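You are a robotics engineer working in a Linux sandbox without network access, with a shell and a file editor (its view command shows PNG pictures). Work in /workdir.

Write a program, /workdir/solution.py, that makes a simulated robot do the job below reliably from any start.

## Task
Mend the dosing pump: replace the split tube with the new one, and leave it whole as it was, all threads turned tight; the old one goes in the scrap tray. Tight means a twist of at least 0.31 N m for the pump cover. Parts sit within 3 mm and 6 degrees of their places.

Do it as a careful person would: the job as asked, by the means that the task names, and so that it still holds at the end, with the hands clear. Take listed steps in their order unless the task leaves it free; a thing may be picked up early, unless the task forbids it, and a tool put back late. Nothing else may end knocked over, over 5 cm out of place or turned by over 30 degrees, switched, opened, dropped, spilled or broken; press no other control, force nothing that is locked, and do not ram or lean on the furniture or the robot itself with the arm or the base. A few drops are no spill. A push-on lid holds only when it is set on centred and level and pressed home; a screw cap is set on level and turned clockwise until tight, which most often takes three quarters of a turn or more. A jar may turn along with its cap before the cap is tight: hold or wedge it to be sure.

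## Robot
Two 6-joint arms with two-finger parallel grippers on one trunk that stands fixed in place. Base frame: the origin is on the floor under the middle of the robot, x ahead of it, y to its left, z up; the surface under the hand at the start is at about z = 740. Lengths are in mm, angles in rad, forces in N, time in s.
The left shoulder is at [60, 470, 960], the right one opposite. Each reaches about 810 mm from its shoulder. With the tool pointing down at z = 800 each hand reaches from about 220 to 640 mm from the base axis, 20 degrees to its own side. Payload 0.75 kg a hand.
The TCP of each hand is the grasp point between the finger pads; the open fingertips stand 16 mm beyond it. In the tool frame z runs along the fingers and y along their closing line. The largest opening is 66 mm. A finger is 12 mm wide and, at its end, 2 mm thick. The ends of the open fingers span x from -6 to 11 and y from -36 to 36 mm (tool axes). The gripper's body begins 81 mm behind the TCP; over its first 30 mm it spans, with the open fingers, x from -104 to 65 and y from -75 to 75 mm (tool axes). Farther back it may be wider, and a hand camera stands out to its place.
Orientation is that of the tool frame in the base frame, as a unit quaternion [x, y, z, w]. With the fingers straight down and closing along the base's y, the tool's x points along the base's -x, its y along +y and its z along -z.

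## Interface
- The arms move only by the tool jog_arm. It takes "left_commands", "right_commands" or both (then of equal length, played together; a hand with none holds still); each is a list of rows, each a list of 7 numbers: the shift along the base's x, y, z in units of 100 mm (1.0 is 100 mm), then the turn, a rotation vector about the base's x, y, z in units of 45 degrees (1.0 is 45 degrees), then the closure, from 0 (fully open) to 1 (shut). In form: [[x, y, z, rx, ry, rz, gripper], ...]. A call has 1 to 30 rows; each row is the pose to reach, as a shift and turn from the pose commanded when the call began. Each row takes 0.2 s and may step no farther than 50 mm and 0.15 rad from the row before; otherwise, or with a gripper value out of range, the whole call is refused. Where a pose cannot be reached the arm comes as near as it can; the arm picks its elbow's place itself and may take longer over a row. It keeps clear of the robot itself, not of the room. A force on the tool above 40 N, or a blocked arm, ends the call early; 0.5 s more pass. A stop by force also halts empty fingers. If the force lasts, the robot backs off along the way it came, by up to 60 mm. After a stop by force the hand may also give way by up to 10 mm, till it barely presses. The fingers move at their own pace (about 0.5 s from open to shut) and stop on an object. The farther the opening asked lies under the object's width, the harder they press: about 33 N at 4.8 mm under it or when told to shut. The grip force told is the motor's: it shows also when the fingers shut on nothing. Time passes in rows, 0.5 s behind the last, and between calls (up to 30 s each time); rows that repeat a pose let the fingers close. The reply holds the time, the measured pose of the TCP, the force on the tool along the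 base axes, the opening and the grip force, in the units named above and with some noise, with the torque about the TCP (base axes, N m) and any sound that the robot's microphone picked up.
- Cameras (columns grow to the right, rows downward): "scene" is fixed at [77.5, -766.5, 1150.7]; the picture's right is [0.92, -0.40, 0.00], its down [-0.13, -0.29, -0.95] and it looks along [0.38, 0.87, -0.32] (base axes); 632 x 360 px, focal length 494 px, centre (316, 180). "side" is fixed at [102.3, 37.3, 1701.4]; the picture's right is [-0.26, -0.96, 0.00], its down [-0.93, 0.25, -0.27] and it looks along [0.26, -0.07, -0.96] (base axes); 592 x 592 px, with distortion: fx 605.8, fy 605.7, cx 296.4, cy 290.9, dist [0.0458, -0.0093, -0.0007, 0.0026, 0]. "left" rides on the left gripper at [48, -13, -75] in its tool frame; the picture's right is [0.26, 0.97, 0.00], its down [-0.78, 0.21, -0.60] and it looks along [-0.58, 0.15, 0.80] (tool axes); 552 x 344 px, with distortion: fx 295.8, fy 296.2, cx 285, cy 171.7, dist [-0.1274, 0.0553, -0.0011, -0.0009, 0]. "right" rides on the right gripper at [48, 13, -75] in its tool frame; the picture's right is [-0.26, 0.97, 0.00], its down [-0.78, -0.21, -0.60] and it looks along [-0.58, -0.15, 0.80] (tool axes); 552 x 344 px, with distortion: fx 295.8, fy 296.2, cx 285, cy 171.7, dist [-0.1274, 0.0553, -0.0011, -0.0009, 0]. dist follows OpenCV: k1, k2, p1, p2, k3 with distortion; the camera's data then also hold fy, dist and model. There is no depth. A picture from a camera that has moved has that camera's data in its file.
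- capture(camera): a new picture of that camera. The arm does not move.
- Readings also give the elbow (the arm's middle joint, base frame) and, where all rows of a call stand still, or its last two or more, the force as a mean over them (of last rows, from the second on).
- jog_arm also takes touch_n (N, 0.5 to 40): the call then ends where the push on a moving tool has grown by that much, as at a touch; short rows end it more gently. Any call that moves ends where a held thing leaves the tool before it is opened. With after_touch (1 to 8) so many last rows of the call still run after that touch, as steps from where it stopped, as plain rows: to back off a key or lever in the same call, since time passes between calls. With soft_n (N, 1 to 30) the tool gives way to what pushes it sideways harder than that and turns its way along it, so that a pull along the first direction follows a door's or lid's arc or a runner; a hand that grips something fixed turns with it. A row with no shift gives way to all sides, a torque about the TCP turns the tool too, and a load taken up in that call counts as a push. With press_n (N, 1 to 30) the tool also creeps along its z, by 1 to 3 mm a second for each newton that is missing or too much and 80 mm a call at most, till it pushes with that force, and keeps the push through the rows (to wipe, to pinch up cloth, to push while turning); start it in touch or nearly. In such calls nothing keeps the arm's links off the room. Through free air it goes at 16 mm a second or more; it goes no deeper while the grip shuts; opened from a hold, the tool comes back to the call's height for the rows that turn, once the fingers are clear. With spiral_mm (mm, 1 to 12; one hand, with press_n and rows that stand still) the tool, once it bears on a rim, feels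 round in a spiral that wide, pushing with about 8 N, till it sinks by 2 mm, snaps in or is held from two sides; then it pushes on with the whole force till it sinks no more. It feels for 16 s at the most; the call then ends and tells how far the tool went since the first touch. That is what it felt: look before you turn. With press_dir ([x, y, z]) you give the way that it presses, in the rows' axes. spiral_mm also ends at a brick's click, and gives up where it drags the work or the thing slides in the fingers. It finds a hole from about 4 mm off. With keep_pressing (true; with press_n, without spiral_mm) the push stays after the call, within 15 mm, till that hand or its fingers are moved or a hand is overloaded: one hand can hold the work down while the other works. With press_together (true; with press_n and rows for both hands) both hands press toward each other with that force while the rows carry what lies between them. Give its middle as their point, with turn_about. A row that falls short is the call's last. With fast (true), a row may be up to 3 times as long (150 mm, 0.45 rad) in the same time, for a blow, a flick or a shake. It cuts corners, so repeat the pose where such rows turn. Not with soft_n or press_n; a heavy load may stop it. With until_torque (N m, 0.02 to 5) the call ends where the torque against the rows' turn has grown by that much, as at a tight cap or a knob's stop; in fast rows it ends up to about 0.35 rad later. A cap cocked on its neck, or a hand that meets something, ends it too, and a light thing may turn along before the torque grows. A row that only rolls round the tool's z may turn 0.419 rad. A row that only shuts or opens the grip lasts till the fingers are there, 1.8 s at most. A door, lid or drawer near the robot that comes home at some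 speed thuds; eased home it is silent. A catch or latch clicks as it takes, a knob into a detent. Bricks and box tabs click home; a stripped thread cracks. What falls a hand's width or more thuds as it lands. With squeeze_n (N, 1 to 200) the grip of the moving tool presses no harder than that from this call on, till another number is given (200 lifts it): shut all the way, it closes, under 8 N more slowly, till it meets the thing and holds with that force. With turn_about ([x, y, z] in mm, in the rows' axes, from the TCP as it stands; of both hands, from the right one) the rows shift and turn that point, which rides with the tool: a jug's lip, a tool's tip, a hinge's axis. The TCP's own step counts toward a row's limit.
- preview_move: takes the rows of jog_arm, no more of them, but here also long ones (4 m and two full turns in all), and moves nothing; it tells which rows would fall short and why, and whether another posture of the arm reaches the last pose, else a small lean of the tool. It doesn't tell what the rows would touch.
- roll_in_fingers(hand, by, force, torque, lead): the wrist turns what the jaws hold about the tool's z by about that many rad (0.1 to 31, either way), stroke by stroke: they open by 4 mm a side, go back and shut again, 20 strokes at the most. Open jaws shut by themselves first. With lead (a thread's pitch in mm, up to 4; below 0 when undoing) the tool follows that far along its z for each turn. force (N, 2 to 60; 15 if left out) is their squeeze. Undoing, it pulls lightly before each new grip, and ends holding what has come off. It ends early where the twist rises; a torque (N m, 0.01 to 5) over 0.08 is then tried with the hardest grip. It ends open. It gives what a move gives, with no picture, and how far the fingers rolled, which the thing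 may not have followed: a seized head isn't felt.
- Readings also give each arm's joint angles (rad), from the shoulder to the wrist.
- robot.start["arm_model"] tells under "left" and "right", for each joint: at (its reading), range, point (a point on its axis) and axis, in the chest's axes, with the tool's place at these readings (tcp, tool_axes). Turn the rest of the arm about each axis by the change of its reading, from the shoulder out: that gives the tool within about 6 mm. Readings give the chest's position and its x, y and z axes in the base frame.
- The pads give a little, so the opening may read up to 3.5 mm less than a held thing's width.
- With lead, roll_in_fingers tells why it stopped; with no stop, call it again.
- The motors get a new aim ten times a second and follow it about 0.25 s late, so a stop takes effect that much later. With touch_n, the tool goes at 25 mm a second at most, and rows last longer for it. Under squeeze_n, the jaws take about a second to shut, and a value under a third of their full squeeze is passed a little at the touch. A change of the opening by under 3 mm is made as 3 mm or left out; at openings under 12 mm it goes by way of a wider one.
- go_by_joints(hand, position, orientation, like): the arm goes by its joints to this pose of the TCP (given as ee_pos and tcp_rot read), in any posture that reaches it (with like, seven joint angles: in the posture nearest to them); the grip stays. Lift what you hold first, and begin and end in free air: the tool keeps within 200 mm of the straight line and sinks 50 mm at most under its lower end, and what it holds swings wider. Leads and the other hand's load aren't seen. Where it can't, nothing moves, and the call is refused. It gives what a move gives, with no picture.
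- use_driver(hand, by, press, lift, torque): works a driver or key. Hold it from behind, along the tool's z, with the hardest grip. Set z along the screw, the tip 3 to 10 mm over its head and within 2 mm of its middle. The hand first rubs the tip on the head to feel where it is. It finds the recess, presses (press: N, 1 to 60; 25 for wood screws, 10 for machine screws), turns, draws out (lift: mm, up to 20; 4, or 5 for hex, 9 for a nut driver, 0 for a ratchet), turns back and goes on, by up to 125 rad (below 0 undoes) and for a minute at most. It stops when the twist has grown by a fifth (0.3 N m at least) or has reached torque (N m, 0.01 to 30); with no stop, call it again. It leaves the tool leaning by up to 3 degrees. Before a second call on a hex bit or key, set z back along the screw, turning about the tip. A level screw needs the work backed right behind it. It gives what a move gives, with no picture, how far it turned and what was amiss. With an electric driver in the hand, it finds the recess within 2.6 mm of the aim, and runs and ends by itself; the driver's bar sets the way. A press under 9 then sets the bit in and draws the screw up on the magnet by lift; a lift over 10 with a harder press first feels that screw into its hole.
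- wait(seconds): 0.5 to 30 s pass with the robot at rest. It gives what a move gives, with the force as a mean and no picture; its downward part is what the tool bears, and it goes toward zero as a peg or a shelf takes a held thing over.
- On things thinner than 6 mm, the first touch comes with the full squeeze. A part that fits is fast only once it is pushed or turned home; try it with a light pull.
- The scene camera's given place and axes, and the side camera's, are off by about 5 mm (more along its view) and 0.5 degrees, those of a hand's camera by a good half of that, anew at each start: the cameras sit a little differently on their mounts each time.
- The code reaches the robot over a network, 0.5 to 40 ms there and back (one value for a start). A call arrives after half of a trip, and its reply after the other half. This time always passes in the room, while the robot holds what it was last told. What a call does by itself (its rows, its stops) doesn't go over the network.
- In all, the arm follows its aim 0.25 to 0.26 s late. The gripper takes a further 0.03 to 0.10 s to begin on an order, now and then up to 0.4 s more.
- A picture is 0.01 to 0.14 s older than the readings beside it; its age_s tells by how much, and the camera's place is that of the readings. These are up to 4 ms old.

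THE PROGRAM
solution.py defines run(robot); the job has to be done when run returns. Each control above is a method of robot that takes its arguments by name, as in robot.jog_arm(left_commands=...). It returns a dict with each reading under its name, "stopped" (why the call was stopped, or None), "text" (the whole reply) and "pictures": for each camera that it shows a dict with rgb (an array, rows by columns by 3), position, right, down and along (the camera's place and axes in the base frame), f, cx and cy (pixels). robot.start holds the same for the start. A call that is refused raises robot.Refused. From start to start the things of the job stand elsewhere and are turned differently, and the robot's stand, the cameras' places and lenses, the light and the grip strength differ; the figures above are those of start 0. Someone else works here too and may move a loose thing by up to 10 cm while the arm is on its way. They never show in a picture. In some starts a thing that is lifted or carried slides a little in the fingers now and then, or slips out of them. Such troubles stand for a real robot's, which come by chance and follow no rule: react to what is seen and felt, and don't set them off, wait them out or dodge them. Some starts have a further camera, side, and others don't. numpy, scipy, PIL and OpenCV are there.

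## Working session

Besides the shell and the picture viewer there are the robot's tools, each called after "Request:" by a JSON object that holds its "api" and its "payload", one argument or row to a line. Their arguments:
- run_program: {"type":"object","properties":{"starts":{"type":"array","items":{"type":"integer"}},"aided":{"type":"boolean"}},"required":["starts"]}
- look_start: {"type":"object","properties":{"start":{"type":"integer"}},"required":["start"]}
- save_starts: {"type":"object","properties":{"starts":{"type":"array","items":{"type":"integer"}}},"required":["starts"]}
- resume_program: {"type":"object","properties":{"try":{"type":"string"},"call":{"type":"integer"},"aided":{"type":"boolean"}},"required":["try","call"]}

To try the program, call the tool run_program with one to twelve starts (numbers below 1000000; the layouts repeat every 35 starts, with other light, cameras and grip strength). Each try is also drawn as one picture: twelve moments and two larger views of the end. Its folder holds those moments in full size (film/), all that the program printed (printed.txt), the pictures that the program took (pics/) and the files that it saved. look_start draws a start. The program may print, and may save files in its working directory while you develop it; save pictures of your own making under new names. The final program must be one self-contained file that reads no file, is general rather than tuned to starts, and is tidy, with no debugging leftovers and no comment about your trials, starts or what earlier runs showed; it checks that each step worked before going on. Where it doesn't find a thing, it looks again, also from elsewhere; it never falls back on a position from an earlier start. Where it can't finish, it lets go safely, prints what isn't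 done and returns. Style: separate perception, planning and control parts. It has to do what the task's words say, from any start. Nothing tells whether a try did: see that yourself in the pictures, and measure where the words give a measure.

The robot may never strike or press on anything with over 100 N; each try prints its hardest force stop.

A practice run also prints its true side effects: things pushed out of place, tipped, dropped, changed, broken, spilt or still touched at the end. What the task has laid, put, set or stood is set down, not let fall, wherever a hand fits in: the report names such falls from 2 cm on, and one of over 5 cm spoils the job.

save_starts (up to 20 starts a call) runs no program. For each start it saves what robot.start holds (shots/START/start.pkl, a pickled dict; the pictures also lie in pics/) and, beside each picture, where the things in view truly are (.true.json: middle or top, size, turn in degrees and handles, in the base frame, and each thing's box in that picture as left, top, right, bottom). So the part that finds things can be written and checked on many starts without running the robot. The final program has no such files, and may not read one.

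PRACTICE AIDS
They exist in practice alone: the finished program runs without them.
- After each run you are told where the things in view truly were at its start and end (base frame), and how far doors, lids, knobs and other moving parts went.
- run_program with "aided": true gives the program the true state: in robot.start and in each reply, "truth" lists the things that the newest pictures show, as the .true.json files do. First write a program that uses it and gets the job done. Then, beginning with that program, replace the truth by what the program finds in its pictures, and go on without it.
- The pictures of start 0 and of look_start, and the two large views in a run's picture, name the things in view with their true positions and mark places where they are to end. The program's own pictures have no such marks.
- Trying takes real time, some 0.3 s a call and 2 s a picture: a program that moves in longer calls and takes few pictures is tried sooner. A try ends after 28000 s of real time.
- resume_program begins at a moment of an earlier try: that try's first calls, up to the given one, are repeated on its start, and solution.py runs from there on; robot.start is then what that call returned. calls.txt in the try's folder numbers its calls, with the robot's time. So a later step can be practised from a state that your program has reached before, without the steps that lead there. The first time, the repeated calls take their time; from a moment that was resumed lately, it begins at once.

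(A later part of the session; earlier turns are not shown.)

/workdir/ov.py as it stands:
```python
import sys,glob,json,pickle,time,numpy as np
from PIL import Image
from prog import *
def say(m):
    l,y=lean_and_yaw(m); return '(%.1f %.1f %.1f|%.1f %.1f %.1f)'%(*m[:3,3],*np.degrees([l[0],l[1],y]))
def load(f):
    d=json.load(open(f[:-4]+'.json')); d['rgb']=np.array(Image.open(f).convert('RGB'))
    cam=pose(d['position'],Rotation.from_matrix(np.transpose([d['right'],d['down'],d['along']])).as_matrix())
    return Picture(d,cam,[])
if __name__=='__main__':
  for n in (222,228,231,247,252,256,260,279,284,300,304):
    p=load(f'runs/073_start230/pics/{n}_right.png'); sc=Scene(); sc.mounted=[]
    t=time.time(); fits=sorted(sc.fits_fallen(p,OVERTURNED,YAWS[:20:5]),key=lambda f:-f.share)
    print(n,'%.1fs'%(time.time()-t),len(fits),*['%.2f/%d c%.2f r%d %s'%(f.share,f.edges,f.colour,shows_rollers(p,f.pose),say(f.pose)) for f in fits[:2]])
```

Request:
{"api": "run_program", "payload": {
  "starts": [266,271,272,273,274,275,276,277,278,279,280,281]
}}

```text
start 266: the program ran to its end; ended at 562 s after 394 calls; force stops 0; side effects: none; picture: runs/090_start266/film.png
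truly, at the start (base frame, mm): dosing pump middle [387.0, 2.0, 789.0], turned -84.0 degrees; new tube middle [345.0, 160.0, 760.0], turned -92.0 degrees; pump rotor middle [402.0, 4.0, 825.0], turned -84.0 degrees; pump cover middle [402.0, 4.0, 849.0], turned -84.0 degrees; split tube middle [375.0, 1.0, 822.0], turned -84.0 degrees; scrap tray top [390.0, -150.0, 749.0], turned -92.0 degrees; scrap tray middle [390.0, -150.0, 760.0], turned -92.0 degrees; service tray middle [406.0, -2.0, 748.0], turned -92.0 degrees; blue coupling middle [361.0, -391.0, 748.0], turned 0.0 degrees; red coupling middle [447.0, -381.0, 748.0], turned 0.0 degrees; detergent pack middle [565.0, -404.0, 822.0], turned -90.0 degrees
truly, at the end (base frame, mm): dosing pump middle [388.0, 1.0, 789.0], turned -84.0 degrees; new tube middle [378.0, 0.0, 822.0], turned -84.0 degrees; pump rotor middle [403.0, 3.0, 825.0], turned -84.0 degrees; pump cover middle [403.0, 3.0, 850.0], turned -83.0 degrees; split tube middle [391.0, -153.0, 764.0], turned -94.0 degrees; scrap tray top [390.0, -151.0, 749.0], turned -92.0 degrees; blue coupling middle [361.0, -391.0, 748.0], turned 0.0 degrees; red coupling middle [318.0, -501.0, 748.0], turned 0.0 degrees; red coupling middle [447.0, -381.0, 748.0], turned 0.0 degrees; black plug middle [275.0, -533.0, 748.0], turned -180.0 degrees; detergent pack middle [565.0, -404.0, 822.0], turned -90.0 degrees; scrap tray middle [390.0, -151.0, 760.0], turned -92.0 degrees; blue coupling middle [404.0, -551.0, 748.0], turned 0.0 degrees; rinse aid pack middle [565.0, -505.0, 822.0], turned -90.0 degrees; blue hose middle [362.0, -625.0, 744.0]; red hose middle [447.0, -615.0, 744.0]
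Done: find the parts.
Done: take the cover off.
Done: take the rotor out.
Done: put the split tube in the scrap tray.
Done: fit the new tube.
Setback: the rotor is not where it was.
Done: fit the rotor.
Done: screw the cover on tight.

start 271: the program ran to its end; ended at 496 s after 347 calls; force stops 0; side effects: none; picture: runs/090_start271/film.png
truly, at the start (base frame, mm): dosing pump middle [369.0, 68.0, 789.0], turned -79.0 degrees; new tube middle [353.0, 235.0, 760.0], turned -87.0 degrees; pump rotor middle [384.0, 71.0, 825.0], turned -79.0 degrees; pump cover middle [384.0, 71.0, 849.0], turned -79.0 degrees; split tube middle [357.0, 66.0, 822.0], turned -79.0 degrees; scrap tray top [400.0, -92.0, 749.0], turned -87.0 degrees; service tray middle [402.0, 56.0, 748.0], turned -87.0 degrees; scrap tray middle [400.0, -92.0, 760.0], turned -87.0 degrees; pump leaflet middle [691.0, 158.0, 873.0], turned -85.0 degrees; blue coupling middle [361.0, -341.0, 748.0], turned 0.0 degrees
truly, at the end (base frame, mm): dosing pump middle [370.0, 67.0, 789.0], turned -79.0 degrees; new tube middle [360.0, 65.0, 822.0], turned -78.0 degrees; pump rotor middle [385.0, 70.0, 825.0], turned -79.0 degrees; pump cover middle [385.0, 70.0, 850.0], turned -76.0 degrees; split tube middle [401.0, -97.0, 764.0], turned -87.0 degrees; scrap tray top [401.0, -93.0, 749.0], turned -87.0 degrees; blue coupling middle [361.0, -341.0, 748.0], turned 0.0 degrees; red coupling middle [318.0, -451.0, 748.0], turned 0.0 degrees; black plug middle [275.0, -483.0, 748.0], turned 180.0 degrees; red coupling middle [447.0, -331.0, 748.0], turned 0.0 degrees; detergent pack middle [564.0, -355.0, 822.0], turned -90.0 degrees; blue coupling middle [404.0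, -501.0, 748.0], turned 0.0 degrees; rinse aid pack middle [564.0, -456.0, 822.0], turned -90.0 degrees; blue hose middle [362.0, -575.0, 744.0]; red hose middle [447.0, -565.0, 744.0]; scrap tray middle [401.0, -93.0, 760.0], turned -87.0 degrees
Done: find the parts.
Done: take the cover off.
Done: take the rotor out.
Done: put the split tube in the scrap tray.
Done: fit the new tube.
Done: fit the rotor.
Done: screw the cover on tight.

start 272: the program ran to its end; ended at 475 s after 348 calls; force stops 0; side effects: none; picture: runs/090_start272/film.png
truly, at the start (base frame, mm): dosing pump middle [437.0, 87.0, 789.0], turned -87.0 degrees; new tube middle [422.0, 261.0, 760.0], turned -104.0 degrees; pump rotor middle [452.0, 88.0, 825.0], turned -87.0 degrees; pump cover middle [452.0, 88.0, 849.0], turned -87.0 degrees; split tube middle [424.0, 86.0, 822.0], turned -87.0 degrees; scrap tray top [395.0, -55.0, 749.0], turned -90.0 degrees; scrap tray middle [395.0, -55.0, 760.0], turned -90.0 degrees; service tray middle [406.0, 93.0, 748.0], turned -90.0 degrees; blue coupling middle [361.0, -341.0, 748.0], turned 0.0 degrees; red coupling middle [447.0, -331.0, 748.0], turned 0.0 degrees; detergent pack middle [565.0, -354.0, 822.0], turned -90.0 degrees; pump leaflet middle [724.0, 132.0, 873.0], turned -79.0 degrees
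truly, at the end (base frame, mm): dosing pump middle [438.0, 86.0, 789.0], turned -87.0 degrees; new tube middle [427.0, 85.0, 822.0], turned -87.0 degrees; pump rotor middle [452.0, 87.0, 825.0], turned -85.0 degrees; pump cover middle [453.0, 87.0, 850.0], turned -85.0 degrees; split tube middle [397.0, -57.0, 764.0], turned -91.0 degrees; scrap tray top [396.0, -55.0, 749.0], turned -90.0 degrees; blue coupling middle [361.0, -341.0, 748.0], turned 0.0 degrees; red coupling middle [318.0, -451.0, 748.0], turned 0.0 degrees; red coupling middle [447.0, -331.0, 748.0], turned 0.0 degrees; black plug middle [275.0, -483.0, 748.0], turned -180.0 degrees; detergent pack middle [565.0, -354.0, 822.0], turned -90.0 degrees; blue coupling middle [404.0, -501.0, 748.0], turned 0.0 degrees; rinse aid pack middle [565.0, -455.0, 822.0], turned -90.0 degrees; blue hose middle [362.0, -575.0, 744.0]; red hose middle [447.0, -565.0, 744.0]; service tray middle [407.0, 93.0, 748.0], turned -90.0 degrees
Done: find the parts.
Done: take the cover off.
Done: take the rotor out.
Done: put the split tube in the scrap tray.
Done: fit the new tube.
Done: fit the rotor.
Done: screw the cover on tight.

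start 273: the program ran to its end; ended at 524 s after 344 calls; force stops 0; side effects: none; picture: runs/090_start273/film.png
truly, at the start (base frame, mm): dosing pump middle [472.0, 53.0, 789.0], turned -107.0 degrees; new tube middle [445.0, 208.0, 760.0], turned -93.0 degrees; pump rotor middle [486.0, 49.0, 825.0], turned -107.0 degrees; pump cover middle [486.0, 49.0, 849.0], turned -107.0 degrees; split tube middle [460.0, 56.0, 822.0], turned -107.0 degrees; scrap tray top [487.0, -102.0, 749.0], turned -93.0 degrees; scrap tray middle [487.0, -102.0, 760.0], turned -93.0 degrees; service tray middle [504.0, 45.0, 748.0], turned -93.0 degrees; blue coupling middle [461.0, -341.0, 748.0], turned 0.0 degrees; red coupling middle [547.0, -331.0, 748.0], turned 0.0 degrees; red coupling middle [418.0, -451.0, 748.0], turned 0.0 degrees; detergent pack middle [664.0, -355.0, 822.0], turned -90.0 degrees
truly, at the end (base frame, mm): dosing pump middle [473.0, 51.0, 789.0], turned -107.0 degrees; new tube middle [463.0, 54.0, 822.0], turned -106.0 degrees; pump rotor middle [488.0, 47.0, 825.0], turned -105.0 degrees; pump cover middle [487.0, 47.0, 850.0], turned -107.0 degrees; split tube middle [487.0, -103.0, 764.0], turned -93.0 degrees; scrap tray top [488.0, -103.0, 749.0], turned -93.0 degrees; red coupling middle [418.0, -451.0, 748.0], turned 0.0 degrees; blue coupling middle [461.0, -341.0, 748.0], turned 0.0 degrees; black plug middle [375.0, -483.0, 748.0], turned 180.0 degrees; red coupling middle [547.0, -331.0, 748.0], turned 0.0 degrees; blue coupling middle [504.0, -501.0, 748.0], turned 0.0 degrees; blue hose middle [462.0, -575.0, 744.0]; scrap tray middle [488.0, -103.0, 760.0], turned -93.0 degrees; detergent pack middle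 [664.0, -355.0, 822.0], turned -90.0 degrees; rinse aid pack middle [664.0, -456.0, 822.0], turned -90.0 degrees; red hose middle [547.0, -565.0, 744.0]
Done: find the parts.
Done: take the cover off.
Done: take the rotor out.
Done: put the split tube in the scrap tray.
Done: fit the new tube.
Done: fit the rotor.
Setback: the cover is not where it was.
Done: screw the cover on tight.

start 274: the program ran to its end; ended at 798 s after 536 calls; force stops 0; side effects: none; picture: runs/090_start274/film.png
truly, at the start (base frame, mm): dosing pump middle [470.0, 42.0, 789.0], turned -90.0 degrees; new tube middle [451.0, 172.0, 760.0], turned -89.0 degrees; pump rotor middle [485.0, 42.0, 825.0], turned -90.0 degrees; pump cover middle [485.0, 42.0, 849.0], turned -90.0 degrees; split tube middle [458.0, 42.0, 822.0], turned -90.0 degrees; scrap tray top [512.0, -135.0, 749.0], turned -89.0 degrees; scrap tray middle [512.0, -135.0, 760.0], turned -89.0 degrees; service tray middle [520.0, 13.0, 748.0], turned -89.0 degrees; blue coupling middle [461.0, -391.0, 748.0], turned 0.0 degrees; red coupling middle [547.0, -381.0, 748.0], turned 0.0 degrees; detergent pack middle [664.0, -404.0, 822.0], turned -90.0 degrees; red coupling middle [418.0, -501.0, 748.0], turned 0.0 degrees
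truly, at the end (base frame, mm): dosing pump middle [474.0, 40.0, 789.0], turned -90.0 degrees; new tube middle [463.0, 40.0, 822.0], turned -90.0 degrees; pump rotor middle [488.0, 40.0, 825.0], turned -89.0 degrees; pump cover middle [489.0, 40.0, 850.0], turned -89.0 degrees; split tube middle [511.0, -142.0, 764.0], turned -89.0 degrees; scrap tray top [514.0, -137.0, 749.0], turned -89.0 degrees; blue coupling middle [461.0, -391.0, 748.0], turned 0.0 degrees; red coupling middle [418.0, -501.0, 748.0], turned 0.0 degrees; black plug middle [375.0, -533.0, 748.0], turned 180.0 degrees; red coupling middle [547.0, -381.0, 748.0], turned 0.0 degrees; blue coupling middle [504.0, -551.0, 748.0], turned 0.0 degrees; scrap tray middle [514.0, -137.0, 760.0], turned -89.0 degrees; blue hose middle [462.0, -625.0, 744.0]; detergent pack middle [664.0, -404.0, 822.0], turned -90.0 degrees
Done: find the parts.
Done: take the cover off.
Done: take the rotor out.
Done: put the split tube in the scrap tray.
Done: fit the new tube.
Setback: the rotor is not where it was.
Done: fit the rotor.
Setback: the cover slipped out of the fingers.
Done: screw the cover on tight.

start 275: the program ran to its end; ended at 522 s after 360 calls; force stops 0; side effects: none; picture: runs/090_start275/film.png
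truly, at the start (base frame, mm): dosing pump middle [428.0, -54.0, 789.0], turned -92.0 degrees; new tube middle [383.0, 75.0, 760.0], turned -89.0 degrees; pump rotor middle [443.0, -54.0, 825.0], turned -92.0 degrees; pump cover middle [443.0, -54.0, 849.0], turned -92.0 degrees; split tube middle [415.0, -53.0, 822.0], turned -92.0 degrees; scrap tray top [448.0, -232.0, 749.0], turned -89.0 degrees; scrap tray middle [448.0, -232.0, 760.0], turned -89.0 degrees; service tray middle [454.0, -83.0, 748.0], turned -89.0 degrees; blue coupling middle [411.0, -441.0, 748.0], turned 0.0 degrees; red coupling middle [497.0, -431.0, 748.0], turned 0.0 degrees
truly, at the end (base frame, mm): dosing pump middle [428.0, -53.0, 789.0], turned -92.0 degrees; new tube middle [418.0, -53.0, 822.0], turned -92.0 degrees; pump rotor middle [443.0, -54.0, 825.0], turned -91.0 degrees; pump cover middle [443.0, -54.0, 850.0], turned -91.0 degrees; split tube middle [446.0, -234.0, 764.0], turned -89.0 degrees; scrap tray top [448.0, -231.0, 749.0], turned -89.0 degrees; blue coupling middle [411.0, -441.0, 748.0], turned 0.0 degrees; scrap tray middle [448.0, -231.0, 760.0], turned -89.0 degrees; red coupling middle [497.0, -431.0, 748.0], turned 0.0 degrees; red coupling middle [368.0, -551.0, 748.0], turned 0.0 degrees; black plug middle [325.0, -583.0, 748.0], turned 180.0 degrees; detergent pack middle [614.0, -454.0, 822.0], turned -90.0 degrees; blue coupling middle [454.0, -601.0, 748.0], turned 0.0 degrees; service tray middle [455.0, -83.0, 748.0], turned -89.0 degrees; rinse aid pack middle [614.0, -555.0, 822.0], turned -90.0 degrees
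Done: find the parts.
Done: take the cover off.
Done: take the rotor out.
Done: put the split tube in the scrap tray.
Setback: the new tube is not where it was.
Done: fit the new tube.
Done: fit the rotor.
Done: screw the cover on tight.

start 276: the program ran to its end; ended at 504 s after 347 calls; force stops 0; side effects: none; picture: runs/090_start276/film.png
truly, at the start (base frame, mm): dosing pump middle [409.0, 32.0, 789.0], turned -100.0 degrees; new tube middle [349.0, 175.0, 760.0], turned -93.0 degrees; pump rotor middle [424.0, 30.0, 825.0], turned -100.0 degrees; pump cover middle [424.0, 30.0, 849.0], turned -100.0 degrees; split tube middle [397.0, 35.0, 822.0], turned -100.0 degrees; scrap tray top [389.0, -135.0, 749.0], turned -93.0 degrees; scrap tray middle [389.0, -135.0, 760.0], turned -93.0 degrees; service tray middle [407.0, 12.0, 748.0], turned -93.0 degrees; blue coupling middle [361.0, -391.0, 748.0], turned 0.0 degrees; red coupling middle [447.0, -381.0, 748.0], turned 0.0 degrees; detergent pack middle [564.0, -404.0, 822.0], turned -90.0 degrees
truly, at the end (base frame, mm): dosing pump middle [409.0, 32.0, 789.0], turned -102.0 degrees; new tube middle [399.0, 34.0, 822.0], turned -101.0 degrees; pump rotor middle [424.0, 29.0, 825.0], turned -98.0 degrees; pump cover middle [424.0, 29.0, 850.0], turned -101.0 degrees; split tube middle [390.0, -138.0, 764.0], turned -94.0 degrees; scrap tray top [390.0, -136.0, 749.0], turned -93.0 degrees; blue coupling middle [361.0, -391.0, 748.0], turned 0.0 degrees; red coupling middle [318.0, -501.0, 748.0], turned 0.0 degrees; red coupling middle [447.0, -381.0, 748.0], turned 0.0 degrees; black plug middle [275.0, -533.0, 748.0], turned 180.0 degrees; detergent pack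 middle [564.0, -404.0, 822.0], turned -90.0 degrees; blue coupling middle [404.0, -551.0, 748.0], turned 0.0 degrees; scrap tray middle [390.0, -136.0, 760.0], turned -93.0 degrees; rinse aid pack middle [564.0, -505.0, 822.0], turned -90.0 degrees; blue hose middle [362.0, -625.0, 744.0]; red hose middle [447.0, -615.0, 744.0]
Done: find the parts.
Done: take the cover off.
Done: take the rotor out.
Done: put the split tube in the scrap tray.
Done: fit the new tube.
Done: fit the rotor.
Done: screw the cover on tight.

start 277: the program ran to its end; ended at 560 s after 404 calls; force stops 0; side effects: none; picture: runs/090_start277/film.png
truly, at the start (base frame, mm): dosing pump middle [418.0, 6.0, 789.0], turned -89.0 degrees; new tube middle [328.0, 132.0, 760.0], turned -87.0 degrees; pump rotor middle [433.0, 6.0, 825.0], turned -89.0 degrees; pump cover middle [433.0, 6.0, 849.0], turned -89.0 degrees; split tube middle [406.0, 6.0, 822.0], turned -89.0 degrees; scrap tray top [403.0, -172.0, 749.0], turned -87.0 degrees; scrap tray middle [403.0, -172.0, 760.0], turned -87.0 degrees; service tray middle [404.0, -23.0, 748.0], turned -87.0 degrees
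truly, at the end (base frame, mm): dosing pump middle [419.0, 6.0, 789.0], turned -89.0 degrees; new tube middle [408.0, 5.0, 822.0], turned -89.0 degrees; pump rotor middle [434.0, 6.0, 825.0], turned -87.0 degrees; pump cover middle [434.0, 6.0, 850.0], turned -88.0 degrees; split tube middle [401.0, -173.0, 764.0], turned -87.0 degrees; scrap tray top [403.0, -172.0, 749.0], turned -87.0 degrees; blue coupling middle [361.0, -491.0, 748.0], turned 0.0 degrees; scrap tray middle [403.0, -172.0, 760.0], turned -87.0 degrees; red coupling middle [447.0, -481.0, 748.0], turned 0.0 degrees; detergent pack middle [564.0, -505.0, 822.0], turned -90.0 degrees; red coupling middle [318.0, -601.0, 748.0], turned 0.0 degrees; black plug middle [275.0, -633.0, 748.0], turned 180.0 degrees; rinse aid pack middle [564.0, -606.0, 822.0], turned -90.0 degrees; blue coupling middle [404.0, -651.0, 748.0], turned 0.0 degrees; service tray middle [405.0, -24.0, 748.0], turned -87.0 degrees
Done: find the parts.
Done: take the cover off.
Done: take the rotor out.
Done: put the split tube in the scrap tray.
Done: fit the new tube.
Done: fit the rotor.
Setback: the cover is not where it was.
Done: screw the cover on tight.

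start 278: the program ran to its end; ended at 562 s after 420 calls; force stops 0; side effects: none; picture: runs/090_start278/film.png
truly, at the start (base frame, mm): dosing pump middle [395.0, 121.0, 789.0], turned -80.0 degrees; new tube middle [334.0, 271.0, 760.0], turned -91.0 degrees; pump rotor middle [410.0, 124.0, 825.0], turned -80.0 degrees; pump cover middle [410.0, 124.0, 849.0], turned -80.0 degrees; split tube middle [383.0, 119.0, 822.0], turned -80.0 degrees; scrap tray top [388.0, -38.0, 749.0], turned -91.0 degrees; scrap tray middle [388.0, -38.0, 760.0], turned -91.0 degrees; service tray middle [400.0, 110.0, 748.0], turned -91.0 degrees; blue coupling middle [361.0, -341.0, 748.0], turned 0.0 degrees; red coupling middle [447.0, -331.0, 748.0], turned 0.0 degrees; detergent pack middle [565.0, -354.0, 822.0], turned -90.0 degrees; pump leaflet middle [711.0, 88.0, 873.0], turned -99.0 degrees
truly, at the end (base frame, mm): dosing pump middle [396.0, 120.0, 789.0], turned -80.0 degrees; new tube middle [386.0, 118.0, 822.0], turned -79.0 degrees; pump rotor middle [411.0, 122.0, 825.0], turned -80.0 degrees; pump cover middle [411.0, 123.0, 850.0], turned -80.0 degrees; split tube middle [390.0, -35.0, 764.0], turned -90.0 degrees; scrap tray top [389.0, -39.0, 749.0], turned -91.0 degrees; blue coupling middle [361.0, -341.0, 748.0], turned 0.0 degrees; red coupling middle [318.0, -451.0, 748.0], turned 0.0 degrees; red coupling middle [447.0, -331.0, 748.0], turned 0.0 degrees; black plug middle [275.0, -483.0, 748.0], turned -180.0 degrees; detergent pack middle [565.0, -354.0, 822.0], turned -90.0 degrees; blue coupling middle [404.0, -501.0, 748.0], turned 0.0 degrees; rinse aid pack middle [565.0, -455.0, 822.0], turned -90.0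 degrees; blue hose middle [362.0, -575.0, 744.0]; service tray middle [401.0, 109.0, 748.0], turned -91.0 degrees; red hose middle [447.0, -565.0, 744.0]
Done: find the parts.
Done: take the cover off.
Done: take the rotor out.
Done: put the split tube in the scrap tray.
Done: fit the new tube.
Done: fit the rotor.
Done: screw the cover on tight.

start 279: the program ran to its end; ended at 753 s after 505 calls; force stops 0; side effects: none; picture: runs/090_start279/film.png
truly, at the start (base frame, mm): dosing pump middle [422.0, -14.0, 789.0], turned -95.0 degrees; new tube middle [340.0, 153.0, 760.0], turned -92.0 degrees; pump rotor middle [437.0, -16.0, 825.0], turned -95.0 degrees; pump cover middle [437.0, -16.0, 849.0], turned -95.0 degrees; split tube middle [409.0, -13.0, 822.0], turned -95.0 degrees; scrap tray top [389.0, -157.0, 749.0], turned -92.0 degrees; scrap tray middle [389.0, -157.0, 760.0], turned -92.0 degrees; service tray middle [403.0, -9.0, 748.0], turned -92.0 degrees; blue coupling middle [361.0, -391.0, 748.0], turned 0.0 degrees; red coupling middle [447.0, -381.0, 748.0], turned 0.0 degrees; detergent pack middle [564.0, -404.0, 822.0], turned -90.0 degrees
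truly, at the end (base frame, mm): dosing pump middle [425.0, -16.0, 789.0], turned -97.0 degrees; new tube middle [414.0, -14.0, 822.0], turned -98.0 degrees; pump rotor middle [439.0, -18.0, 825.0], turned -100.0 degrees; pump cover middle [440.0, -18.0, 850.0], turned -97.0 degrees; split tube middle [391.0, -156.0, 764.0], turned -92.0 degrees; scrap tray top [390.0, -156.0, 749.0], turned -92.0 degrees; blue coupling middle [361.0, -391.0, 748.0], turned 0.0 degrees; red coupling middle [318.0, -501.0, 748.0], turned 0.0 degrees; red coupling middle [447.0, -381.0, 748.0], turned 0.0 degrees; black plug middle [275.0, -533.0, 748.0], turned 180.0 degrees; detergent pack middle [564.0, -404.0, 822.0], turned -90.0 degrees; scrap tray middle [390.0, -156.0, 760.0], turned -92.0 degrees; blue coupling middle [404.0, -551.0, 748.0], turned 0.0 degrees; rinse aid pack middle [564.0, -505.0, 822.0], turned -90.0 degrees; blue hose middle [362.0, -625.0, 744.0]; red hose middle [447.0, -615.0, 744.0]
Done: find the parts.
Done: take the cover off.
Done: take the rotor out.
Done: put the split tube in the scrap tray.
Done: fit the new tube.
Done: fit the rotor.
Done: screw the cover on tight.

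start 280: the program ran to its end; ended at 511 s after 347 calls; force stops 0; side effects: none; picture: runs/090_start280/film.png
truly, at the start (base frame, mm): dosing pump middle [355.0, -15.0, 789.0], turned -91.0 degrees; new tube middle [329.0, 113.0, 760.0], turned -88.0 degrees; pump rotor middle [370.0, -15.0, 825.0], turned -91.0 degrees; pump cover middle [370.0, -15.0, 849.0], turned -91.0 degrees; split tube middle [342.0, -15.0, 822.0], turned -91.0 degrees; scrap tray top [397.0, -193.0, 749.0], turned -88.0 degrees; scrap tray middle [397.0, -193.0, 760.0], turned -88.0 degrees; service tray middle [402.0, -45.0, 748.0], turned -88.0 degrees; pump leaflet middle [710.0, -104.0, 873.0], turned -96.0 degrees; blue coupling middle [361.0, -491.0, 748.0], turned 0.0 degrees
truly, at the end (base frame, mm): dosing pump middle [356.0, -15.0, 789.0], turned -91.0 degrees; new tube middle [345.0, -15.0, 822.0], turned -91.0 degrees; pump rotor middle [370.0, -15.0, 825.0], turned -89.0 degrees; pump cover middle [371.0, -15.0, 850.0], turned -91.0 degrees; split tube middle [398.0, -197.0, 764.0], turned -88.0 degrees; scrap tray top [398.0, -193.0, 749.0], turned -88.0 degrees; blue coupling middle [361.0, -491.0, 748.0], turned 0.0 degrees; scrap tray middle [398.0, -193.0, 760.0], turned -88.0 degrees; red coupling middle [447.0, -481.0, 748.0], turned 0.0 degrees; detergent pack middle [564.0, -505.0, 822.0], turned -90.0 degrees; red coupling middle [318.0, -601.0, 748.0], turned 0.0 degrees; black plug middle [275.0, -633.0, 748.0], turned 180.0 degrees; rinse aid pack middle [564.0, -606.0, 822.0], turned -90.0 degrees; service tray middle [403.0, -45.0, 748.0], turned -88.0 degrees; blue coupling middle [404.0, -651.0, 748.0], turned 0.0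 degrees
Done: find the parts.
Done: take the cover off.
Done: take the rotor out.
Done: put the split tube in the scrap tray.
Done: fit the new tube.
Done: fit the rotor.
Done: screw the cover on tight.

start 281: the program ran to its end; ended at 625 s after 428 calls; force stops 0; side effects: none; picture: runs/090_start281/film.png
truly, at the start (base frame, mm): dosing pump middle [433.0, -14.0, 789.0], turned -95.0 degrees; new tube middle [373.0, 136.0, 760.0], turned -90.0 degrees; pump rotor middle [448.0, -15.0, 825.0], turned -95.0 degrees; pump cover middle [448.0, -15.0, 849.0], turned -95.0 degrees; split tube middle [420.0, -13.0, 822.0], turned -95.0 degrees; scrap tray top [429.0, -172.0, 749.0], turned -90.0 degrees; scrap tray middle [429.0, -172.0, 760.0], turned -90.0 degrees; service tray middle [440.0, -24.0, 748.0], turned -90.0 degrees
truly, at the end (base frame, mm): dosing pump middle [436.0, -24.0, 789.0], turned -93.0 degrees; new tube middle [424.0, -24.0, 822.0], turned -93.0 degrees; pump rotor middle [451.0, -25.0, 825.0], turned -94.0 degrees; pump cover middle [451.0, -25.0, 850.0], turned -93.0 degrees; split tube middle [431.0, -173.0, 764.0], turned -91.0 degrees; scrap tray top [430.0, -172.0, 749.0], turned -90.0 degrees; blue coupling middle [411.0, -441.0, 748.0], turned 0.0 degrees; red coupling middle [497.0, -431.0, 748.0], turned 0.0 degrees; red coupling middle [368.0, -551.0, 748.0], turned 0.0 degrees; scrap tray middle [430.0, -172.0, 760.0], turned -90.0 degrees; black plug middle [325.0, -583.0, 748.0], turned -180.0 degrees; detergent pack middle [615.0, -454.0, 822.0], turned -90.0 degrees; blue coupling middle [454.0, -601.0, 748.0], turned 0.0 degrees; rinse aid pack middle [615.0, -555.0, 822.0],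 turned -90.0 degrees; blue hose middle [412.0, -675.0, 744.0]
Done: find the parts.
Done: take the cover off.
Done: take the rotor out.
Done: put the split tube in the scrap tray.
Done: fit the new tube.
Done: fit the rotor.
Setback: the cover does not sit in its place.
Done: screw the cover on tight.
```

```bash
cd /workdir && for s in 266 273 274 275 277 281 279; do echo == $s; ls runs/090_start$s | tr '\n' ' '; ls runs/090_start$s/pics | wc -l; done; cat ry.py; tail -5 runs/090_start266/calls.txt; cat build.sh; cat dev.py | head -80
```

```text
== 266
calls.txt film film.png pics printed.txt solution.py 166
== 273
calls.txt film film.png pics printed.txt solution.py 152
== 274
calls.txt film film.png pics printed.txt solution.py 214
== 275
calls.txt film film.png pics printed.txt solution.py 154
== 277
calls.txt film film.png pics printed.txt solution.py 178
== 281
calls.txt film film.png pics printed.txt solution.py 172
== 279
calls.txt film film.png pics printed.txt solution.py 194
import sys,glob
from ov import *
run=sys.argv[1]
for f in sorted(glob.glob(f'runs/{run}/pics/*_left.png')+glob.glob(f'runs/{run}/pics/*_right.png')):
    d=json.load(open(f[:-4]+'.json')); print(f.split('/')[-1][:5],'%d,%d,%d'%tuple(d['position']),'y%d'%np.degrees(np.arctan2(d['right'][1],d['right'][0])),end='; ')
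390 553.5 s jog_arm
391 554.6 s jog_arm
392 555.7 s jog_arm
393 555.7 s capture
394 561.8 s jog_arm
#!/bin/bash
# ./build.sh final | dev | truth
cd /workdir; cat src/[0-9]_*.py > prog.py
case $1 in
 final) cp prog.py solution.py;;
 dev) ( cat prog.py; echo "TRUTH_FIND=False"; cat dev.py $2 ) > solution.py;;
 truth) ( cat prog.py; echo "TRUTH_FIND=True"; cat dev.py $2 ) > solution.py;;
esac
python3 -m py_compile solution.py && python3 -c "import solution"


# ======================= dev only =======================
import pickle, time, traceback
np.set_printoptions(suppress=True,precision=2,linewidth=200)
import builtins
OUT=[]
def print(*a):
    OUT.append(' '.join(str(x) for x in a))
    if OUT[-1].startswith(('Setback','Not done','END','Traceback')): builtins.print(OUT[-1][-600:])
TRUTH={}; LOG=[]; MOVES=[]; FITS=[]; N=[0]; SEEN=[{}]; JOB=[None]; T0=time.time()
NAMES={OVERTURNED:'pump rotor',PACK:'detergent pack',PUMP:'dosing pump',SCRAP_TRAY:'scrap tray',OLD_TUBE:'split tube',NEW_TUBE:'new tube',ROTOR:'pump rotor',COVER:'pump cover'}
def true_pose(part,T):
    t=T.get(NAMES[part])
    if not t: return None
    dz,dy={OVERTURNED:(-18,0),PACK:(83,0),PUMP:(18,15),SCRAP_TRAY:(-15,0),OLD_TUBE:(-15,27.1),NEW_TUBE:(-15,27.1),ROTOR:(-18,0),COVER:(-42.5,0)}[part]
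    return upright(np.add(t['centre'],(0,0,dz)),np.radians(t['yaw']))@pose((0,dy,0))
def say(m):
    l,y=lean_and_yaw(m); return '(%.1f %.1f %.1f|%.1f %.1f %.1f)'%(*m[:3,3],*np.degrees([l[0],l[1],y]))
def saytool(m): return say(m@pose(rotation=TOOL_DOWN))
def tsay(part):
    t=SEEN[0].get(NAMES[part]); 
    return 'T'+say(true_pose(part,SEEN[0])).split('|')[0].replace('.0','')+'|t%d y%d)'%(t['tilt'],t['yaw']) if t else 'T-'
def trel(part):
    a,b=true_pose(PUMP,TRUTH),true_pose(part,TRUTH)
    if a is None or b is None: return ''
    r=inverse(a)@b; return 'T(%.0f %.0f %.0f|t%d y%.0f)'%(*r[:3,3],TRUTH[NAMES[part]]['tilt'],np.degrees(yaw_of(r)))
def wrapm(cls,name):
    def deco(f):
        old=getattr(cls,name); setattr(cls,name,lambda self,*a,**k:f(old,self,*a,**k)); return f
    return deco
@wrapm(Link,'call')
def _(old,self,name,**k):
    r=old(self,name,**k); N[0]+=1
    if name=='capture':
        SEEN[0]={t['name']:t for t in r.get('truth',[]) if 'centre' in t}; TRUTH.update(SEEN[0])
    extra=[l for l in r['text'].split('\n') if l and not l.startswith(('left_','right_','chest','time_s','left joints','right joints','stopped','picture','truth','stops so far'))]
    if r.get('stopped'): print(f'[{N[0]}] STOP',r['stopped'][:60] if 'as much as was asked' in r['stopped'] and N[0]>70 else r['stopped'][:400])
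    if extra and name!='capture': print(f'[{N[0]}] TEXT',extra)
    return r
@wrapm(Arm,'look')
def _(old,self):
    p=old(self); p.n=N[0]; j=JOB[0]
    LOG.append(dict(n=N[0],side=self.side,camera=p.camera,mount=self.mount,opening=self.opening,truth=SEEN[0],poses={k.name:v for k,v in j.scene.poses.items()},mounted=[k.name for k in j.scene.mounted],load=self.load and self.load.name,joints=self.joints,errors=self.reading_errors,data={k:v for k,v in self.link.readings['pictures'][self.side].items() if k!='rgb'}))
    return p
@wrapm(Arm,'send')
def _(old,self,commands,rest=1,**k):
    a=(self.side,self.commanded_joints(),self.joints,self.slack.copy())
    try: return old(self,commands,rest,**k)
    finally: MOVES.append(a+(self.commanded_joints(),self.joints,self.link.readings['stopped'],len(commands),self.load and self.load.name,N[0],self.reading('ft_force'),self.reading('moment'),self.kinematics.sag(self.joints)-self.kinematics.sag(a[2])))
def show(arm,tag):
    print(f'[{N[0]}] {tag} {arm.side[0]}',saytool(arm.pose),'s%d'%arm.kinematics.span(arm.pose),'F',*np.round(arm.reading('ft_force')).astype(int),'M',*arm.reading('moment'),'tw%.2f'%arm.twist,'w',arm.opening)
@wrapm(Arm,'settle')
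def _(old,self,goal,tol,tries=5):
    n=N[0]; old(self,goal,tol,tries); g=self.kinematics.within_reach(goal)
    print('   settle',N[0]-n,'tol',tol,(g[:3,3]-self.pose[:3,3]).round(1),np.degrees(length(rotvec(g@inverse(self.pose)))).round(1))
for _n in ('close_on','roll','lower','press'):
    @wrapm(Arm,_n)
    def _(old,self,*a,_n=_n,**k):
        r=old(self,*a,**k); show(self,_n); return r
@wrapm(Arm,'level')
def _(old,self,seen,h):
    r=old(self,seen,h); print('   level',self.side,(self.reading_errors*1000).round()); return r
@wrapm(Scene,'fit')
def _(old,self,picture,part,guess,search,frame=None):
    f=old(self,picture,part,guess,search,frame); FITS.append((picture.n,part.name,guess,search and tuple(search),frame,tuple(f)))
    if search is HUNG: print('      hung %.2f/%d c%.2f'%(f.share,f.edges,f.colour),say(inverse(self.poses[PUMP])@f.pose))
    return f
VERBOSE=[True]
@wrapm(Job,'offset_in_pump')
def _(old,self,part):
    VERBOSE[0]=False; n=len(FITS)
    try: r=old(self,part)
    finally: VERBOSE[0]=True
    print(f'[{N[0]}] rel {part.name}',say(r),trel(part),*['%.2f'%f[5][2] for f in FITS[n:]],'F',*np.round(self.arm.reading('ft_force')).astype(int)); return r
@wrapm(Scene,'hangs_on_rotor')
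def _(old,self,*a):
    r=old(self,*a); print('   hangs',r,'rotor',say(self.in_pump(ROTOR)),trel(ROTOR),'tube',trel(OLD_TUBE)); return r
@wrapm(Scene,'fits_anywhere')
def _(old,self,picture,part):
```

```bash
cd /workdir && ./build.sh dev exp/z3.py && sed -n 80,140p dev.py; cat exp/z3.py; cat lg.sh
```

```text
def _(old,self,picture,part):
    v=VERBOSE[0]; VERBOSE[0]=False; r=old(self,picture,part); VERBOSE[0]=v
    if part is not PACK: print(f'   anywhere{picture.n} {part.name}',*['%.2f/%d c%.2f %s'%(f.share,f.edges,f.colour,say(f.pose)) for f in sorted(r,key=lambda f:-f.share)[:2]],tsay(part))
    return r
@wrapm(Scene,'accept')
def _(old,self,part,fits,**k):
    r=old(self,part,fits,**k)
    if (VERBOSE[0] or not r) and (r or part is not PACK): print(f'   fit{N[0]} {part.name}',*['%.2f/%d c%.2f'%(f.share,f.edges,f.colour) for f in fits[:3]],say(self.poses[part]) if r else 'NOT SEEN',tsay(part))
    return r
_spot=plan_spot
def plan_spot(arm,scene,room,*a):
    r=_spot(arm,scene,room,*a); print('   spot',r,r is not None and 'room %.0f'%room[np.unravel_index(length(TABLE_GRID-r).argmin(),room.shape)]); return r
_plan=plan_hold
def plan_hold(arms,scene,part,target,former):
    c=_plan(arms,scene,part,target,former); arm,hold,h=c; print('   plan',part.name,arm.side,saytool(hold),'half' if h else '',[int(arm.kinematics.span(p@hold)) for p in (scene.poses[part]@lifted(0,h),target) if p is not None]); return c
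_carry=plan_carry
def plan_carry(arm,scene,goal):
    r=_carry(arm,scene,goal); print('   carry',*[m[:3,3].round().astype(int) for m in [arm.pose]+r]); return r
def run(robot):
    try:
        JOB[0]=Job(robot); print('mounts',[a.mount[:3,3] for a in JOB[0].arms]); JOB[0].run()
    except Exception: print(traceback.format_exc())
    finally:
        pickle.dump(dict(log=LOG,moves=MOVES,fits=FITS),open('log.pkl','wb')); print('END',N[0],'calls',JOB[0].arms[0].link.readings['time_s'],'s; cpu',round(time.process_time()),*[p.name+trel(p) for p in (NEW_TUBE,ROTOR)])
        open('dev.txt','w').write('\n'.join(OUT)+'\n')
@wrapm(Job,'start_thread')
def _(old,self):
    a=self.arm; r=a.rolled; old(self); builtins.print('start_thread roll %.2f>%.2f wound %.2f span %d'%(r,a.rolled,self.wound,a.kinematics.span(a.command)))
#!/bin/bash
# lg.sh run [grep -v pattern]
grep -v "${2:-settle\|level\|   fit}" /workdir/runs/$1/dev.txt | sed 's/STOP stopped in row \([0-9]*\).*as much as was asked.*/STOP row \1/; s/-0\.0/0.0/g' | cut -c1-165
```

Request:
{"api": "run_program", "payload": {
  "starts": [266,273,274,275,277,279,281],
  "aided": true
}}

```text
start 266: the program ran to its end; ended at 503 s after 351 calls; force stops 0; side effects: none; picture: runs/091_start266/film.png
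truly, at the start (base frame, mm): dosing pump middle [387.0, 2.0, 789.0], turned -84.0 degrees; new tube middle [345.0, 160.0, 760.0], turned -92.0 degrees; pump rotor middle [402.0, 4.0, 825.0], turned -84.0 degrees; pump cover middle [402.0, 4.0, 849.0], turned -84.0 degrees; split tube middle [375.0, 1.0, 822.0], turned -84.0 degrees; scrap tray top [390.0, -150.0, 749.0], turned -92.0 degrees; scrap tray middle [390.0, -150.0, 760.0], turned -92.0 degrees; service tray middle [406.0, -2.0, 748.0], turned -92.0 degrees; blue coupling middle [361.0, -391.0, 748.0], turned 0.0 degrees; red coupling middle [447.0, -381.0, 748.0], turned 0.0 degrees; detergent pack middle [565.0, -404.0, 822.0], turned -90.0 degrees
truly, at the end (base frame, mm): dosing pump middle [388.0, 1.0, 789.0], turned -84.0 degrees; new tube middle [378.0, 0.0, 822.0], turned -83.0 degrees; pump rotor middle [403.0, 3.0, 825.0], turned -84.0 degrees; pump cover middle [403.0, 3.0, 850.0], turned -83.0 degrees; split tube middle [392.0, -152.0, 764.0], turned -94.0 degrees; scrap tray top [391.0, -151.0, 749.0], turned -92.0 degrees; blue coupling middle [361.0, -391.0, 748.0], turned 0.0 degrees; red coupling middle [447.0, -381.0, 748.0], turned 0.0 degrees; red coupling middle [318.0, -501.0, 748.0], turned 0.0 degrees; detergent pack middle [565.0, -404.0, 822.0], turned -90.0 degrees; black plug middle [275.0, -533.0, 748.0], turned -180.0 degrees; scrap tray middle [391.0, -151.0, 760.0], turned -92.0 degrees; blue coupling middle [404.0, -551.0, 748.0], turned 0.0 degrees; rinse aid pack middle [565.0, -505.0, 822.0], turned -90.0 degrees; blue hose middle [362.0, -625.0, 744.0]; red hose middle [447.0, -615.0, 744.0]
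start_thread roll -2.48>-2.05 wound 0.42 span 577
END 351 calls 503.3 s; cpu 42 new tubeT(-1 2 0|t0 y1) rotorT(-0 0 0|t0 y-0)

start 273: the program ran to its end; ended at 510 s after 329 calls; force stops 0; side effects: none; picture: runs/091_start273/film.png
truly, at the start (base frame, mm): dosing pump middle [472.0, 53.0, 789.0], turned -107.0 degrees; new tube middle [445.0, 208.0, 760.0], turned -93.0 degrees; pump rotor middle [486.0, 49.0, 825.0], turned -107.0 degrees; pump cover middle [486.0, 49.0, 849.0], turned -107.0 degrees; split tube middle [460.0, 56.0, 822.0], turned -107.0 degrees; scrap tray top [487.0, -102.0, 749.0], turned -93.0 degrees; scrap tray middle [487.0, -102.0, 760.0], turned -93.0 degrees; service tray middle [504.0, 45.0, 748.0], turned -93.0 degrees; blue coupling middle [461.0, -341.0, 748.0], turned 0.0 degrees; red coupling middle [547.0, -331.0, 748.0], turned 0.0 degrees; red coupling middle [418.0, -451.0, 748.0], turned 0.0 degrees; detergent pack middle [664.0, -355.0, 822.0], turned -90.0 degrees
truly, at the end (base frame, mm): dosing pump middle [472.0, 50.0, 789.0], turned -107.0 degrees; new tube middle [463.0, 53.0, 822.0], turned -107.0 degrees; pump rotor middle [487.0, 46.0, 825.0], turned -107.0 degrees; pump cover middle [487.0, 46.0, 850.0], turned -105.0 degrees; split tube middle [486.0, -104.0, 764.0], turned -92.0 degrees; scrap tray top [488.0, -104.0, 749.0], turned -93.0 degrees; red coupling middle [418.0, -451.0, 748.0], turned 0.0 degrees; blue coupling middle [461.0, -341.0, 748.0], turned 0.0 degrees; black plug middle [375.0, -483.0, 748.0], turned 180.0 degrees; red coupling middle [547.0, -331.0, 748.0], turned 0.0 degrees; blue coupling middle [504.0, -501.0, 748.0], turned 0.0 degrees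; blue hose middle [462.0, -575.0, 744.0]; scrap tray middle [488.0, -104.0, 760.0], turned -93.0 degrees; detergent pack middle [664.0, -355.0, 822.0], turned -90.0 degrees; rinse aid pack middle [664.0, -456.0, 822.0], turned -90.0 degrees; red hose middle [547.0, -565.0, 744.0]
start_thread roll -1.79>-1.71 wound 0.12 span 591
END 329 calls 510.0 s; cpu 44 new tubeT(-0 3 0|t0 y-0) rotorT(-1 1 0|t0 y-0)

start 274: the program ran to its end; ended at 579 s after 394 calls; force stops 0; side effects: none; picture: runs/091_start274/film.png
truly, at the start (base frame, mm): dosing pump middle [470.0, 42.0, 789.0], turned -90.0 degrees; new tube middle [451.0, 172.0, 760.0], turned -89.0 degrees; pump rotor middle [485.0, 42.0, 825.0], turned -90.0 degrees; pump cover middle [485.0, 42.0, 849.0], turned -90.0 degrees; split tube middle [458.0, 42.0, 822.0], turned -90.0 degrees; scrap tray top [512.0, -135.0, 749.0], turned -89.0 degrees; scrap tray middle [512.0, -135.0, 760.0], turned -89.0 degrees; service tray middle [520.0, 13.0, 748.0], turned -89.0 degrees; blue coupling middle [461.0, -391.0, 748.0], turned 0.0 degrees; red coupling middle [547.0, -381.0, 748.0], turned 0.0 degrees; detergent pack middle [664.0, -404.0, 822.0], turned -90.0 degrees; red coupling middle [418.0, -501.0, 748.0], turned 0.0 degrees
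truly, at the end (base frame, mm): dosing pump middle [472.0, 45.0, 789.0], turned -89.0 degrees; new tube middle [462.0, 45.0, 822.0], turned -89.0 degrees; pump rotor middle [487.0, 46.0, 825.0], turned -89.0 degrees; pump cover middle [487.0, 46.0, 850.0], turned -87.0 degrees; split tube middle [516.0, -137.0, 764.0], turned -90.0 degrees; scrap tray top [513.0, -136.0, 749.0], turned -89.0 degrees; blue coupling middle [461.0, -391.0, 748.0], turned 0.0 degrees; red coupling middle [418.0, -501.0, 748.0], turned 0.0 degrees; black plug middle [375.0, -533.0, 748.0], turned 180.0 degrees; red coupling middle [547.0, -381.0, 748.0], turned 0.0 degrees; blue coupling middle [504.0, -551.0, 748.0], turned 0.0 degrees; scrap tray middle [513.0, -136.0, 760.0], turned -89.0 degrees; detergent pack middle [664.0, -404.0, 822.0], turned -90.0 degrees; blue hose middle [462.0, -625.0, 744.0]
start_thread roll -2.05>-1.69 wound 0.42 span 588
END 394 calls 578.9 s; cpu 47 new tubeT(-0 2 0|t0 y-0) rotorT(-1 0 0|t0 y-0)

start 275: the program ran to its end; ended at 514 s after 343 calls; force stops 0; side effects: none; picture: runs/091_start275/film.png
truly, at the start (base frame, mm): dosing pump middle [428.0, -54.0, 789.0], turned -92.0 degrees; new tube middle [383.0, 75.0, 760.0], turned -89.0 degrees; pump rotor middle [443.0, -54.0, 825.0], turned -92.0 degrees; pump cover middle [443.0, -54.0, 849.0], turned -92.0 degrees; split tube middle [415.0, -53.0, 822.0], turned -92.0 degrees; scrap tray top [448.0, -232.0, 749.0], turned -89.0 degrees; scrap tray middle [448.0, -232.0, 760.0], turned -89.0 degrees; service tray middle [454.0, -83.0, 748.0], turned -89.0 degrees; blue coupling middle [411.0, -441.0, 748.0], turned 0.0 degrees; red coupling middle [497.0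, -431.0, 748.0], turned 0.0 degrees
truly, at the end (base frame, mm): dosing pump middle [428.0, -55.0, 789.0], turned -94.0 degrees; new tube middle [418.0, -54.0, 822.0], turned -94.0 degrees; pump rotor middle [444.0, -55.0, 825.0], turned -94.0 degrees; pump cover middle [443.0, -56.0, 850.0], turned -93.0 degrees; split tube middle [448.0, -231.0, 764.0], turned -89.0 degrees; scrap tray top [448.0, -231.0, 749.0], turned -89.0 degrees; blue coupling middle [411.0, -441.0, 748.0], turned 0.0 degrees; scrap tray middle [448.0, -231.0, 760.0], turned -89.0 degrees; red coupling middle [497.0, -431.0, 748.0], turned 0.0 degrees; red coupling middle [368.0, -551.0, 748.0], turned 0.0 degrees; black plug middle [325.0, -583.0, 748.0], turned 180.0 degrees; detergent pack middle [614.0, -454.0, 822.0], turned -90.0 degrees; blue coupling middle [454.0, -601.0, 748.0], turned 0.0 degrees; service tray middle [455.0, -83.0, 748.0], turned -89.0 degrees; rinse aid pack middle [614.0, -555.0, 822.0], turned -90.0 degrees
start_thread roll 2.38>2.79 wound 0.36 span 546
END 343 calls 513.7 s; cpu 45 new tubeT(-0 2 0|t0 y0) rotorT(-1 1 0|t0 y0)

start 277: the program ran to its end; ended at 526 s after 371 calls; force stops 0; side effects: none; picture: runs/091_start277/film.png
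truly, at the start (base frame, mm): dosing pump middle [418.0, 6.0, 789.0], turned -89.0 degrees; new tube middle [328.0, 132.0, 760.0], turned -87.0 degrees; pump rotor middle [433.0, 6.0, 825.0], turned -89.0 degrees; pump cover middle [433.0, 6.0, 849.0], turned -89.0 degrees; split tube middle [406.0, 6.0, 822.0], turned -89.0 degrees; scrap tray top [403.0, -172.0, 749.0], turned -87.0 degrees; scrap tray middle [403.0, -172.0, 760.0], turned -87.0 degrees; service tray middle [404.0, -23.0, 748.0], turned -87.0 degrees
truly, at the end (base frame, mm): dosing pump middle [419.0, 5.0, 789.0], turned -89.0 degrees; new tube middle [409.0, 5.0, 822.0], turned -89.0 degrees; pump rotor middle [434.0, 5.0, 825.0], turned -86.0 degrees; pump cover middle [434.0, 5.0, 850.0], turned -87.0 degrees; split tube middle [402.0, -174.0, 764.0], turned -87.0 degrees; scrap tray top [403.0, -172.0, 749.0], turned -87.0 degrees; blue coupling middle [361.0, -491.0, 748.0], turned 0.0 degrees; scrap tray middle [403.0, -172.0, 760.0], turned -87.0 degrees; red coupling middle [447.0, -481.0, 748.0], turned 0.0 degrees; detergent pack middle [564.0, -505.0, 822.0], turned -90.0 degrees; red coupling middle [318.0, -601.0, 748.0], turned 0.0 degrees; black plug middle [275.0, -633.0, 748.0], turned 180.0 degrees; rinse aid pack middle [564.0, -606.0, 822.0], turned -90.0 degrees; blue coupling middle [404.0, -651.0, 748.0], turned 0.0 degrees; service tray middle [405.0, -24.0, 748.0], turned -87.0 degrees
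start_thread roll -2.28>-1.88 wound 0.42 span 586
END 371 calls 526.3 s; cpu 41 new tubeT(-0 2 0|t0 y-0) rotorT(0 -0 0|t0 y3)

start 279: the program ran to its end; ended at 584 s after 391 calls; force stops 0; side effects: none; picture: runs/091_start279/film.png
truly, at the start (base frame, mm): dosing pump middle [422.0, -14.0, 789.0], turned -95.0 degrees; new tube middle [340.0, 153.0, 760.0], turned -92.0 degrees; pump rotor middle [437.0, -16.0, 825.0], turned -95.0 degrees; pump cover middle [437.0, -16.0, 849.0], turned -95.0 degrees; split tube middle [409.0, -13.0, 822.0], turned -95.0 degrees; scrap tray top [389.0, -157.0, 749.0], turned -92.0 degrees; scrap tray middle [389.0, -157.0, 760.0], turned -92.0 degrees; service tray middle [403.0, -9.0, 748.0], turned -92.0 degrees; blue coupling middle [361.0, -391.0, 748.0], turned 0.0 degrees; red coupling middle [447.0, -381.0, 748.0], turned 0.0 degrees; detergent pack middle [564.0, -404.0, 822.0], turned -90.0 degrees
truly, at the end (base frame, mm): dosing pump middle [423.0, -13.0, 789.0], turned -95.0 degrees; new tube middle [413.0, -12.0, 822.0], turned -95.0 degrees; pump rotor middle [438.0, -14.0, 825.0], turned -94.0 degrees; pump cover middle [438.0, -14.0, 850.0], turned -93.0 degrees; split tube middle [389.0, -157.0, 764.0], turned -92.0 degrees; scrap tray top [390.0, -156.0, 749.0], turned -92.0 degrees; blue coupling middle [361.0, -391.0, 748.0], turned 0.0 degrees; red coupling middle [318.0, -501.0, 748.0], turned 0.0 degrees; red coupling middle [447.0, -381.0, 748.0], turned 0.0 degrees; black plug middle [275.0, -533.0, 748.0], turned 180.0 degrees; detergent pack middle [564.0, -404.0, 822.0], turned -90.0 degrees; scrap tray middle [390.0, -156.0, 760.0], turned -92.0 degrees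; blue coupling middle [404.0, -551.0, 748.0], turned 0.0 degrees; rinse aid pack middle [564.0, -505.0, 822.0], turned -90.0 degrees; blue hose middle [362.0, -625.0, 744.0]; red hose middle [447.0, -615.0, 744.0]
start_thread roll 2.57>2.81 wound 0.24 span 583
END 391 calls 583.5 s; cpu 56 new tubeT(-0 2 0|t0 y0) rotorT(-0 0 0|t0 y1)

start 281: the program ran to its end; ended at 556 s after 379 calls; force stops 0; side effects: none; picture: runs/091_start281/film.png
truly, at the start (base frame, mm): dosing pump middle [433.0, -14.0, 789.0], turned -95.0 degrees; new tube middle [373.0, 136.0, 760.0], turned -90.0 degrees; pump rotor middle [448.0, -15.0, 825.0], turned -95.0 degrees; pump cover middle [448.0, -15.0, 849.0], turned -95.0 degrees; split tube middle [420.0, -13.0, 822.0], turned -95.0 degrees; scrap tray top [429.0, -172.0, 749.0], turned -90.0 degrees; scrap tray middle [429.0, -172.0, 760.0], turned -90.0 degrees; service tray middle [440.0, -24.0, 748.0], turned -90.0 degrees
truly, at the end (base frame, mm): dosing pump middle [435.0, -16.0, 789.0], turned -95.0 degrees; new tube middle [424.0, -15.0, 822.0], turned -96.0 degrees; pump rotor middle [450.0, -18.0, 825.0], turned -93.0 degrees; pump cover middle [450.0, -18.0, 850.0], turned -94.0 degrees; split tube middle [429.0, -178.0, 764.0], turned -91.0 degrees; scrap tray top [431.0, -173.0, 749.0], turned -90.0 degrees; blue coupling middle [411.0, -441.0, 748.0], turned 0.0 degrees; red coupling middle [497.0, -431.0, 748.0], turned 0.0 degrees; red coupling middle [368.0, -551.0, 748.0], turned 0.0 degrees; scrap tray middle [431.0, -173.0, 760.0], turned -90.0 degrees; black plug middle [325.0, -583.0, 748.0], turned -180.0 degrees; detergent pack middle [615.0, -454.0, 822.0],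 turned -90.0 degrees; blue coupling middle [454.0, -601.0, 748.0], turned 0.0 degrees; rinse aid pack middle [615.0, -555.0, 822.0], turned -90.0 degrees; blue hose middle [412.0, -675.0, 744.0]
start_thread roll -2.30>-2.19 wound 0.12 span 596
END 379 calls 556.0 s; cpu 43 new tubeT(0 1 0|t0 y-1) rotorT(1 0 0|t0 y2)
```

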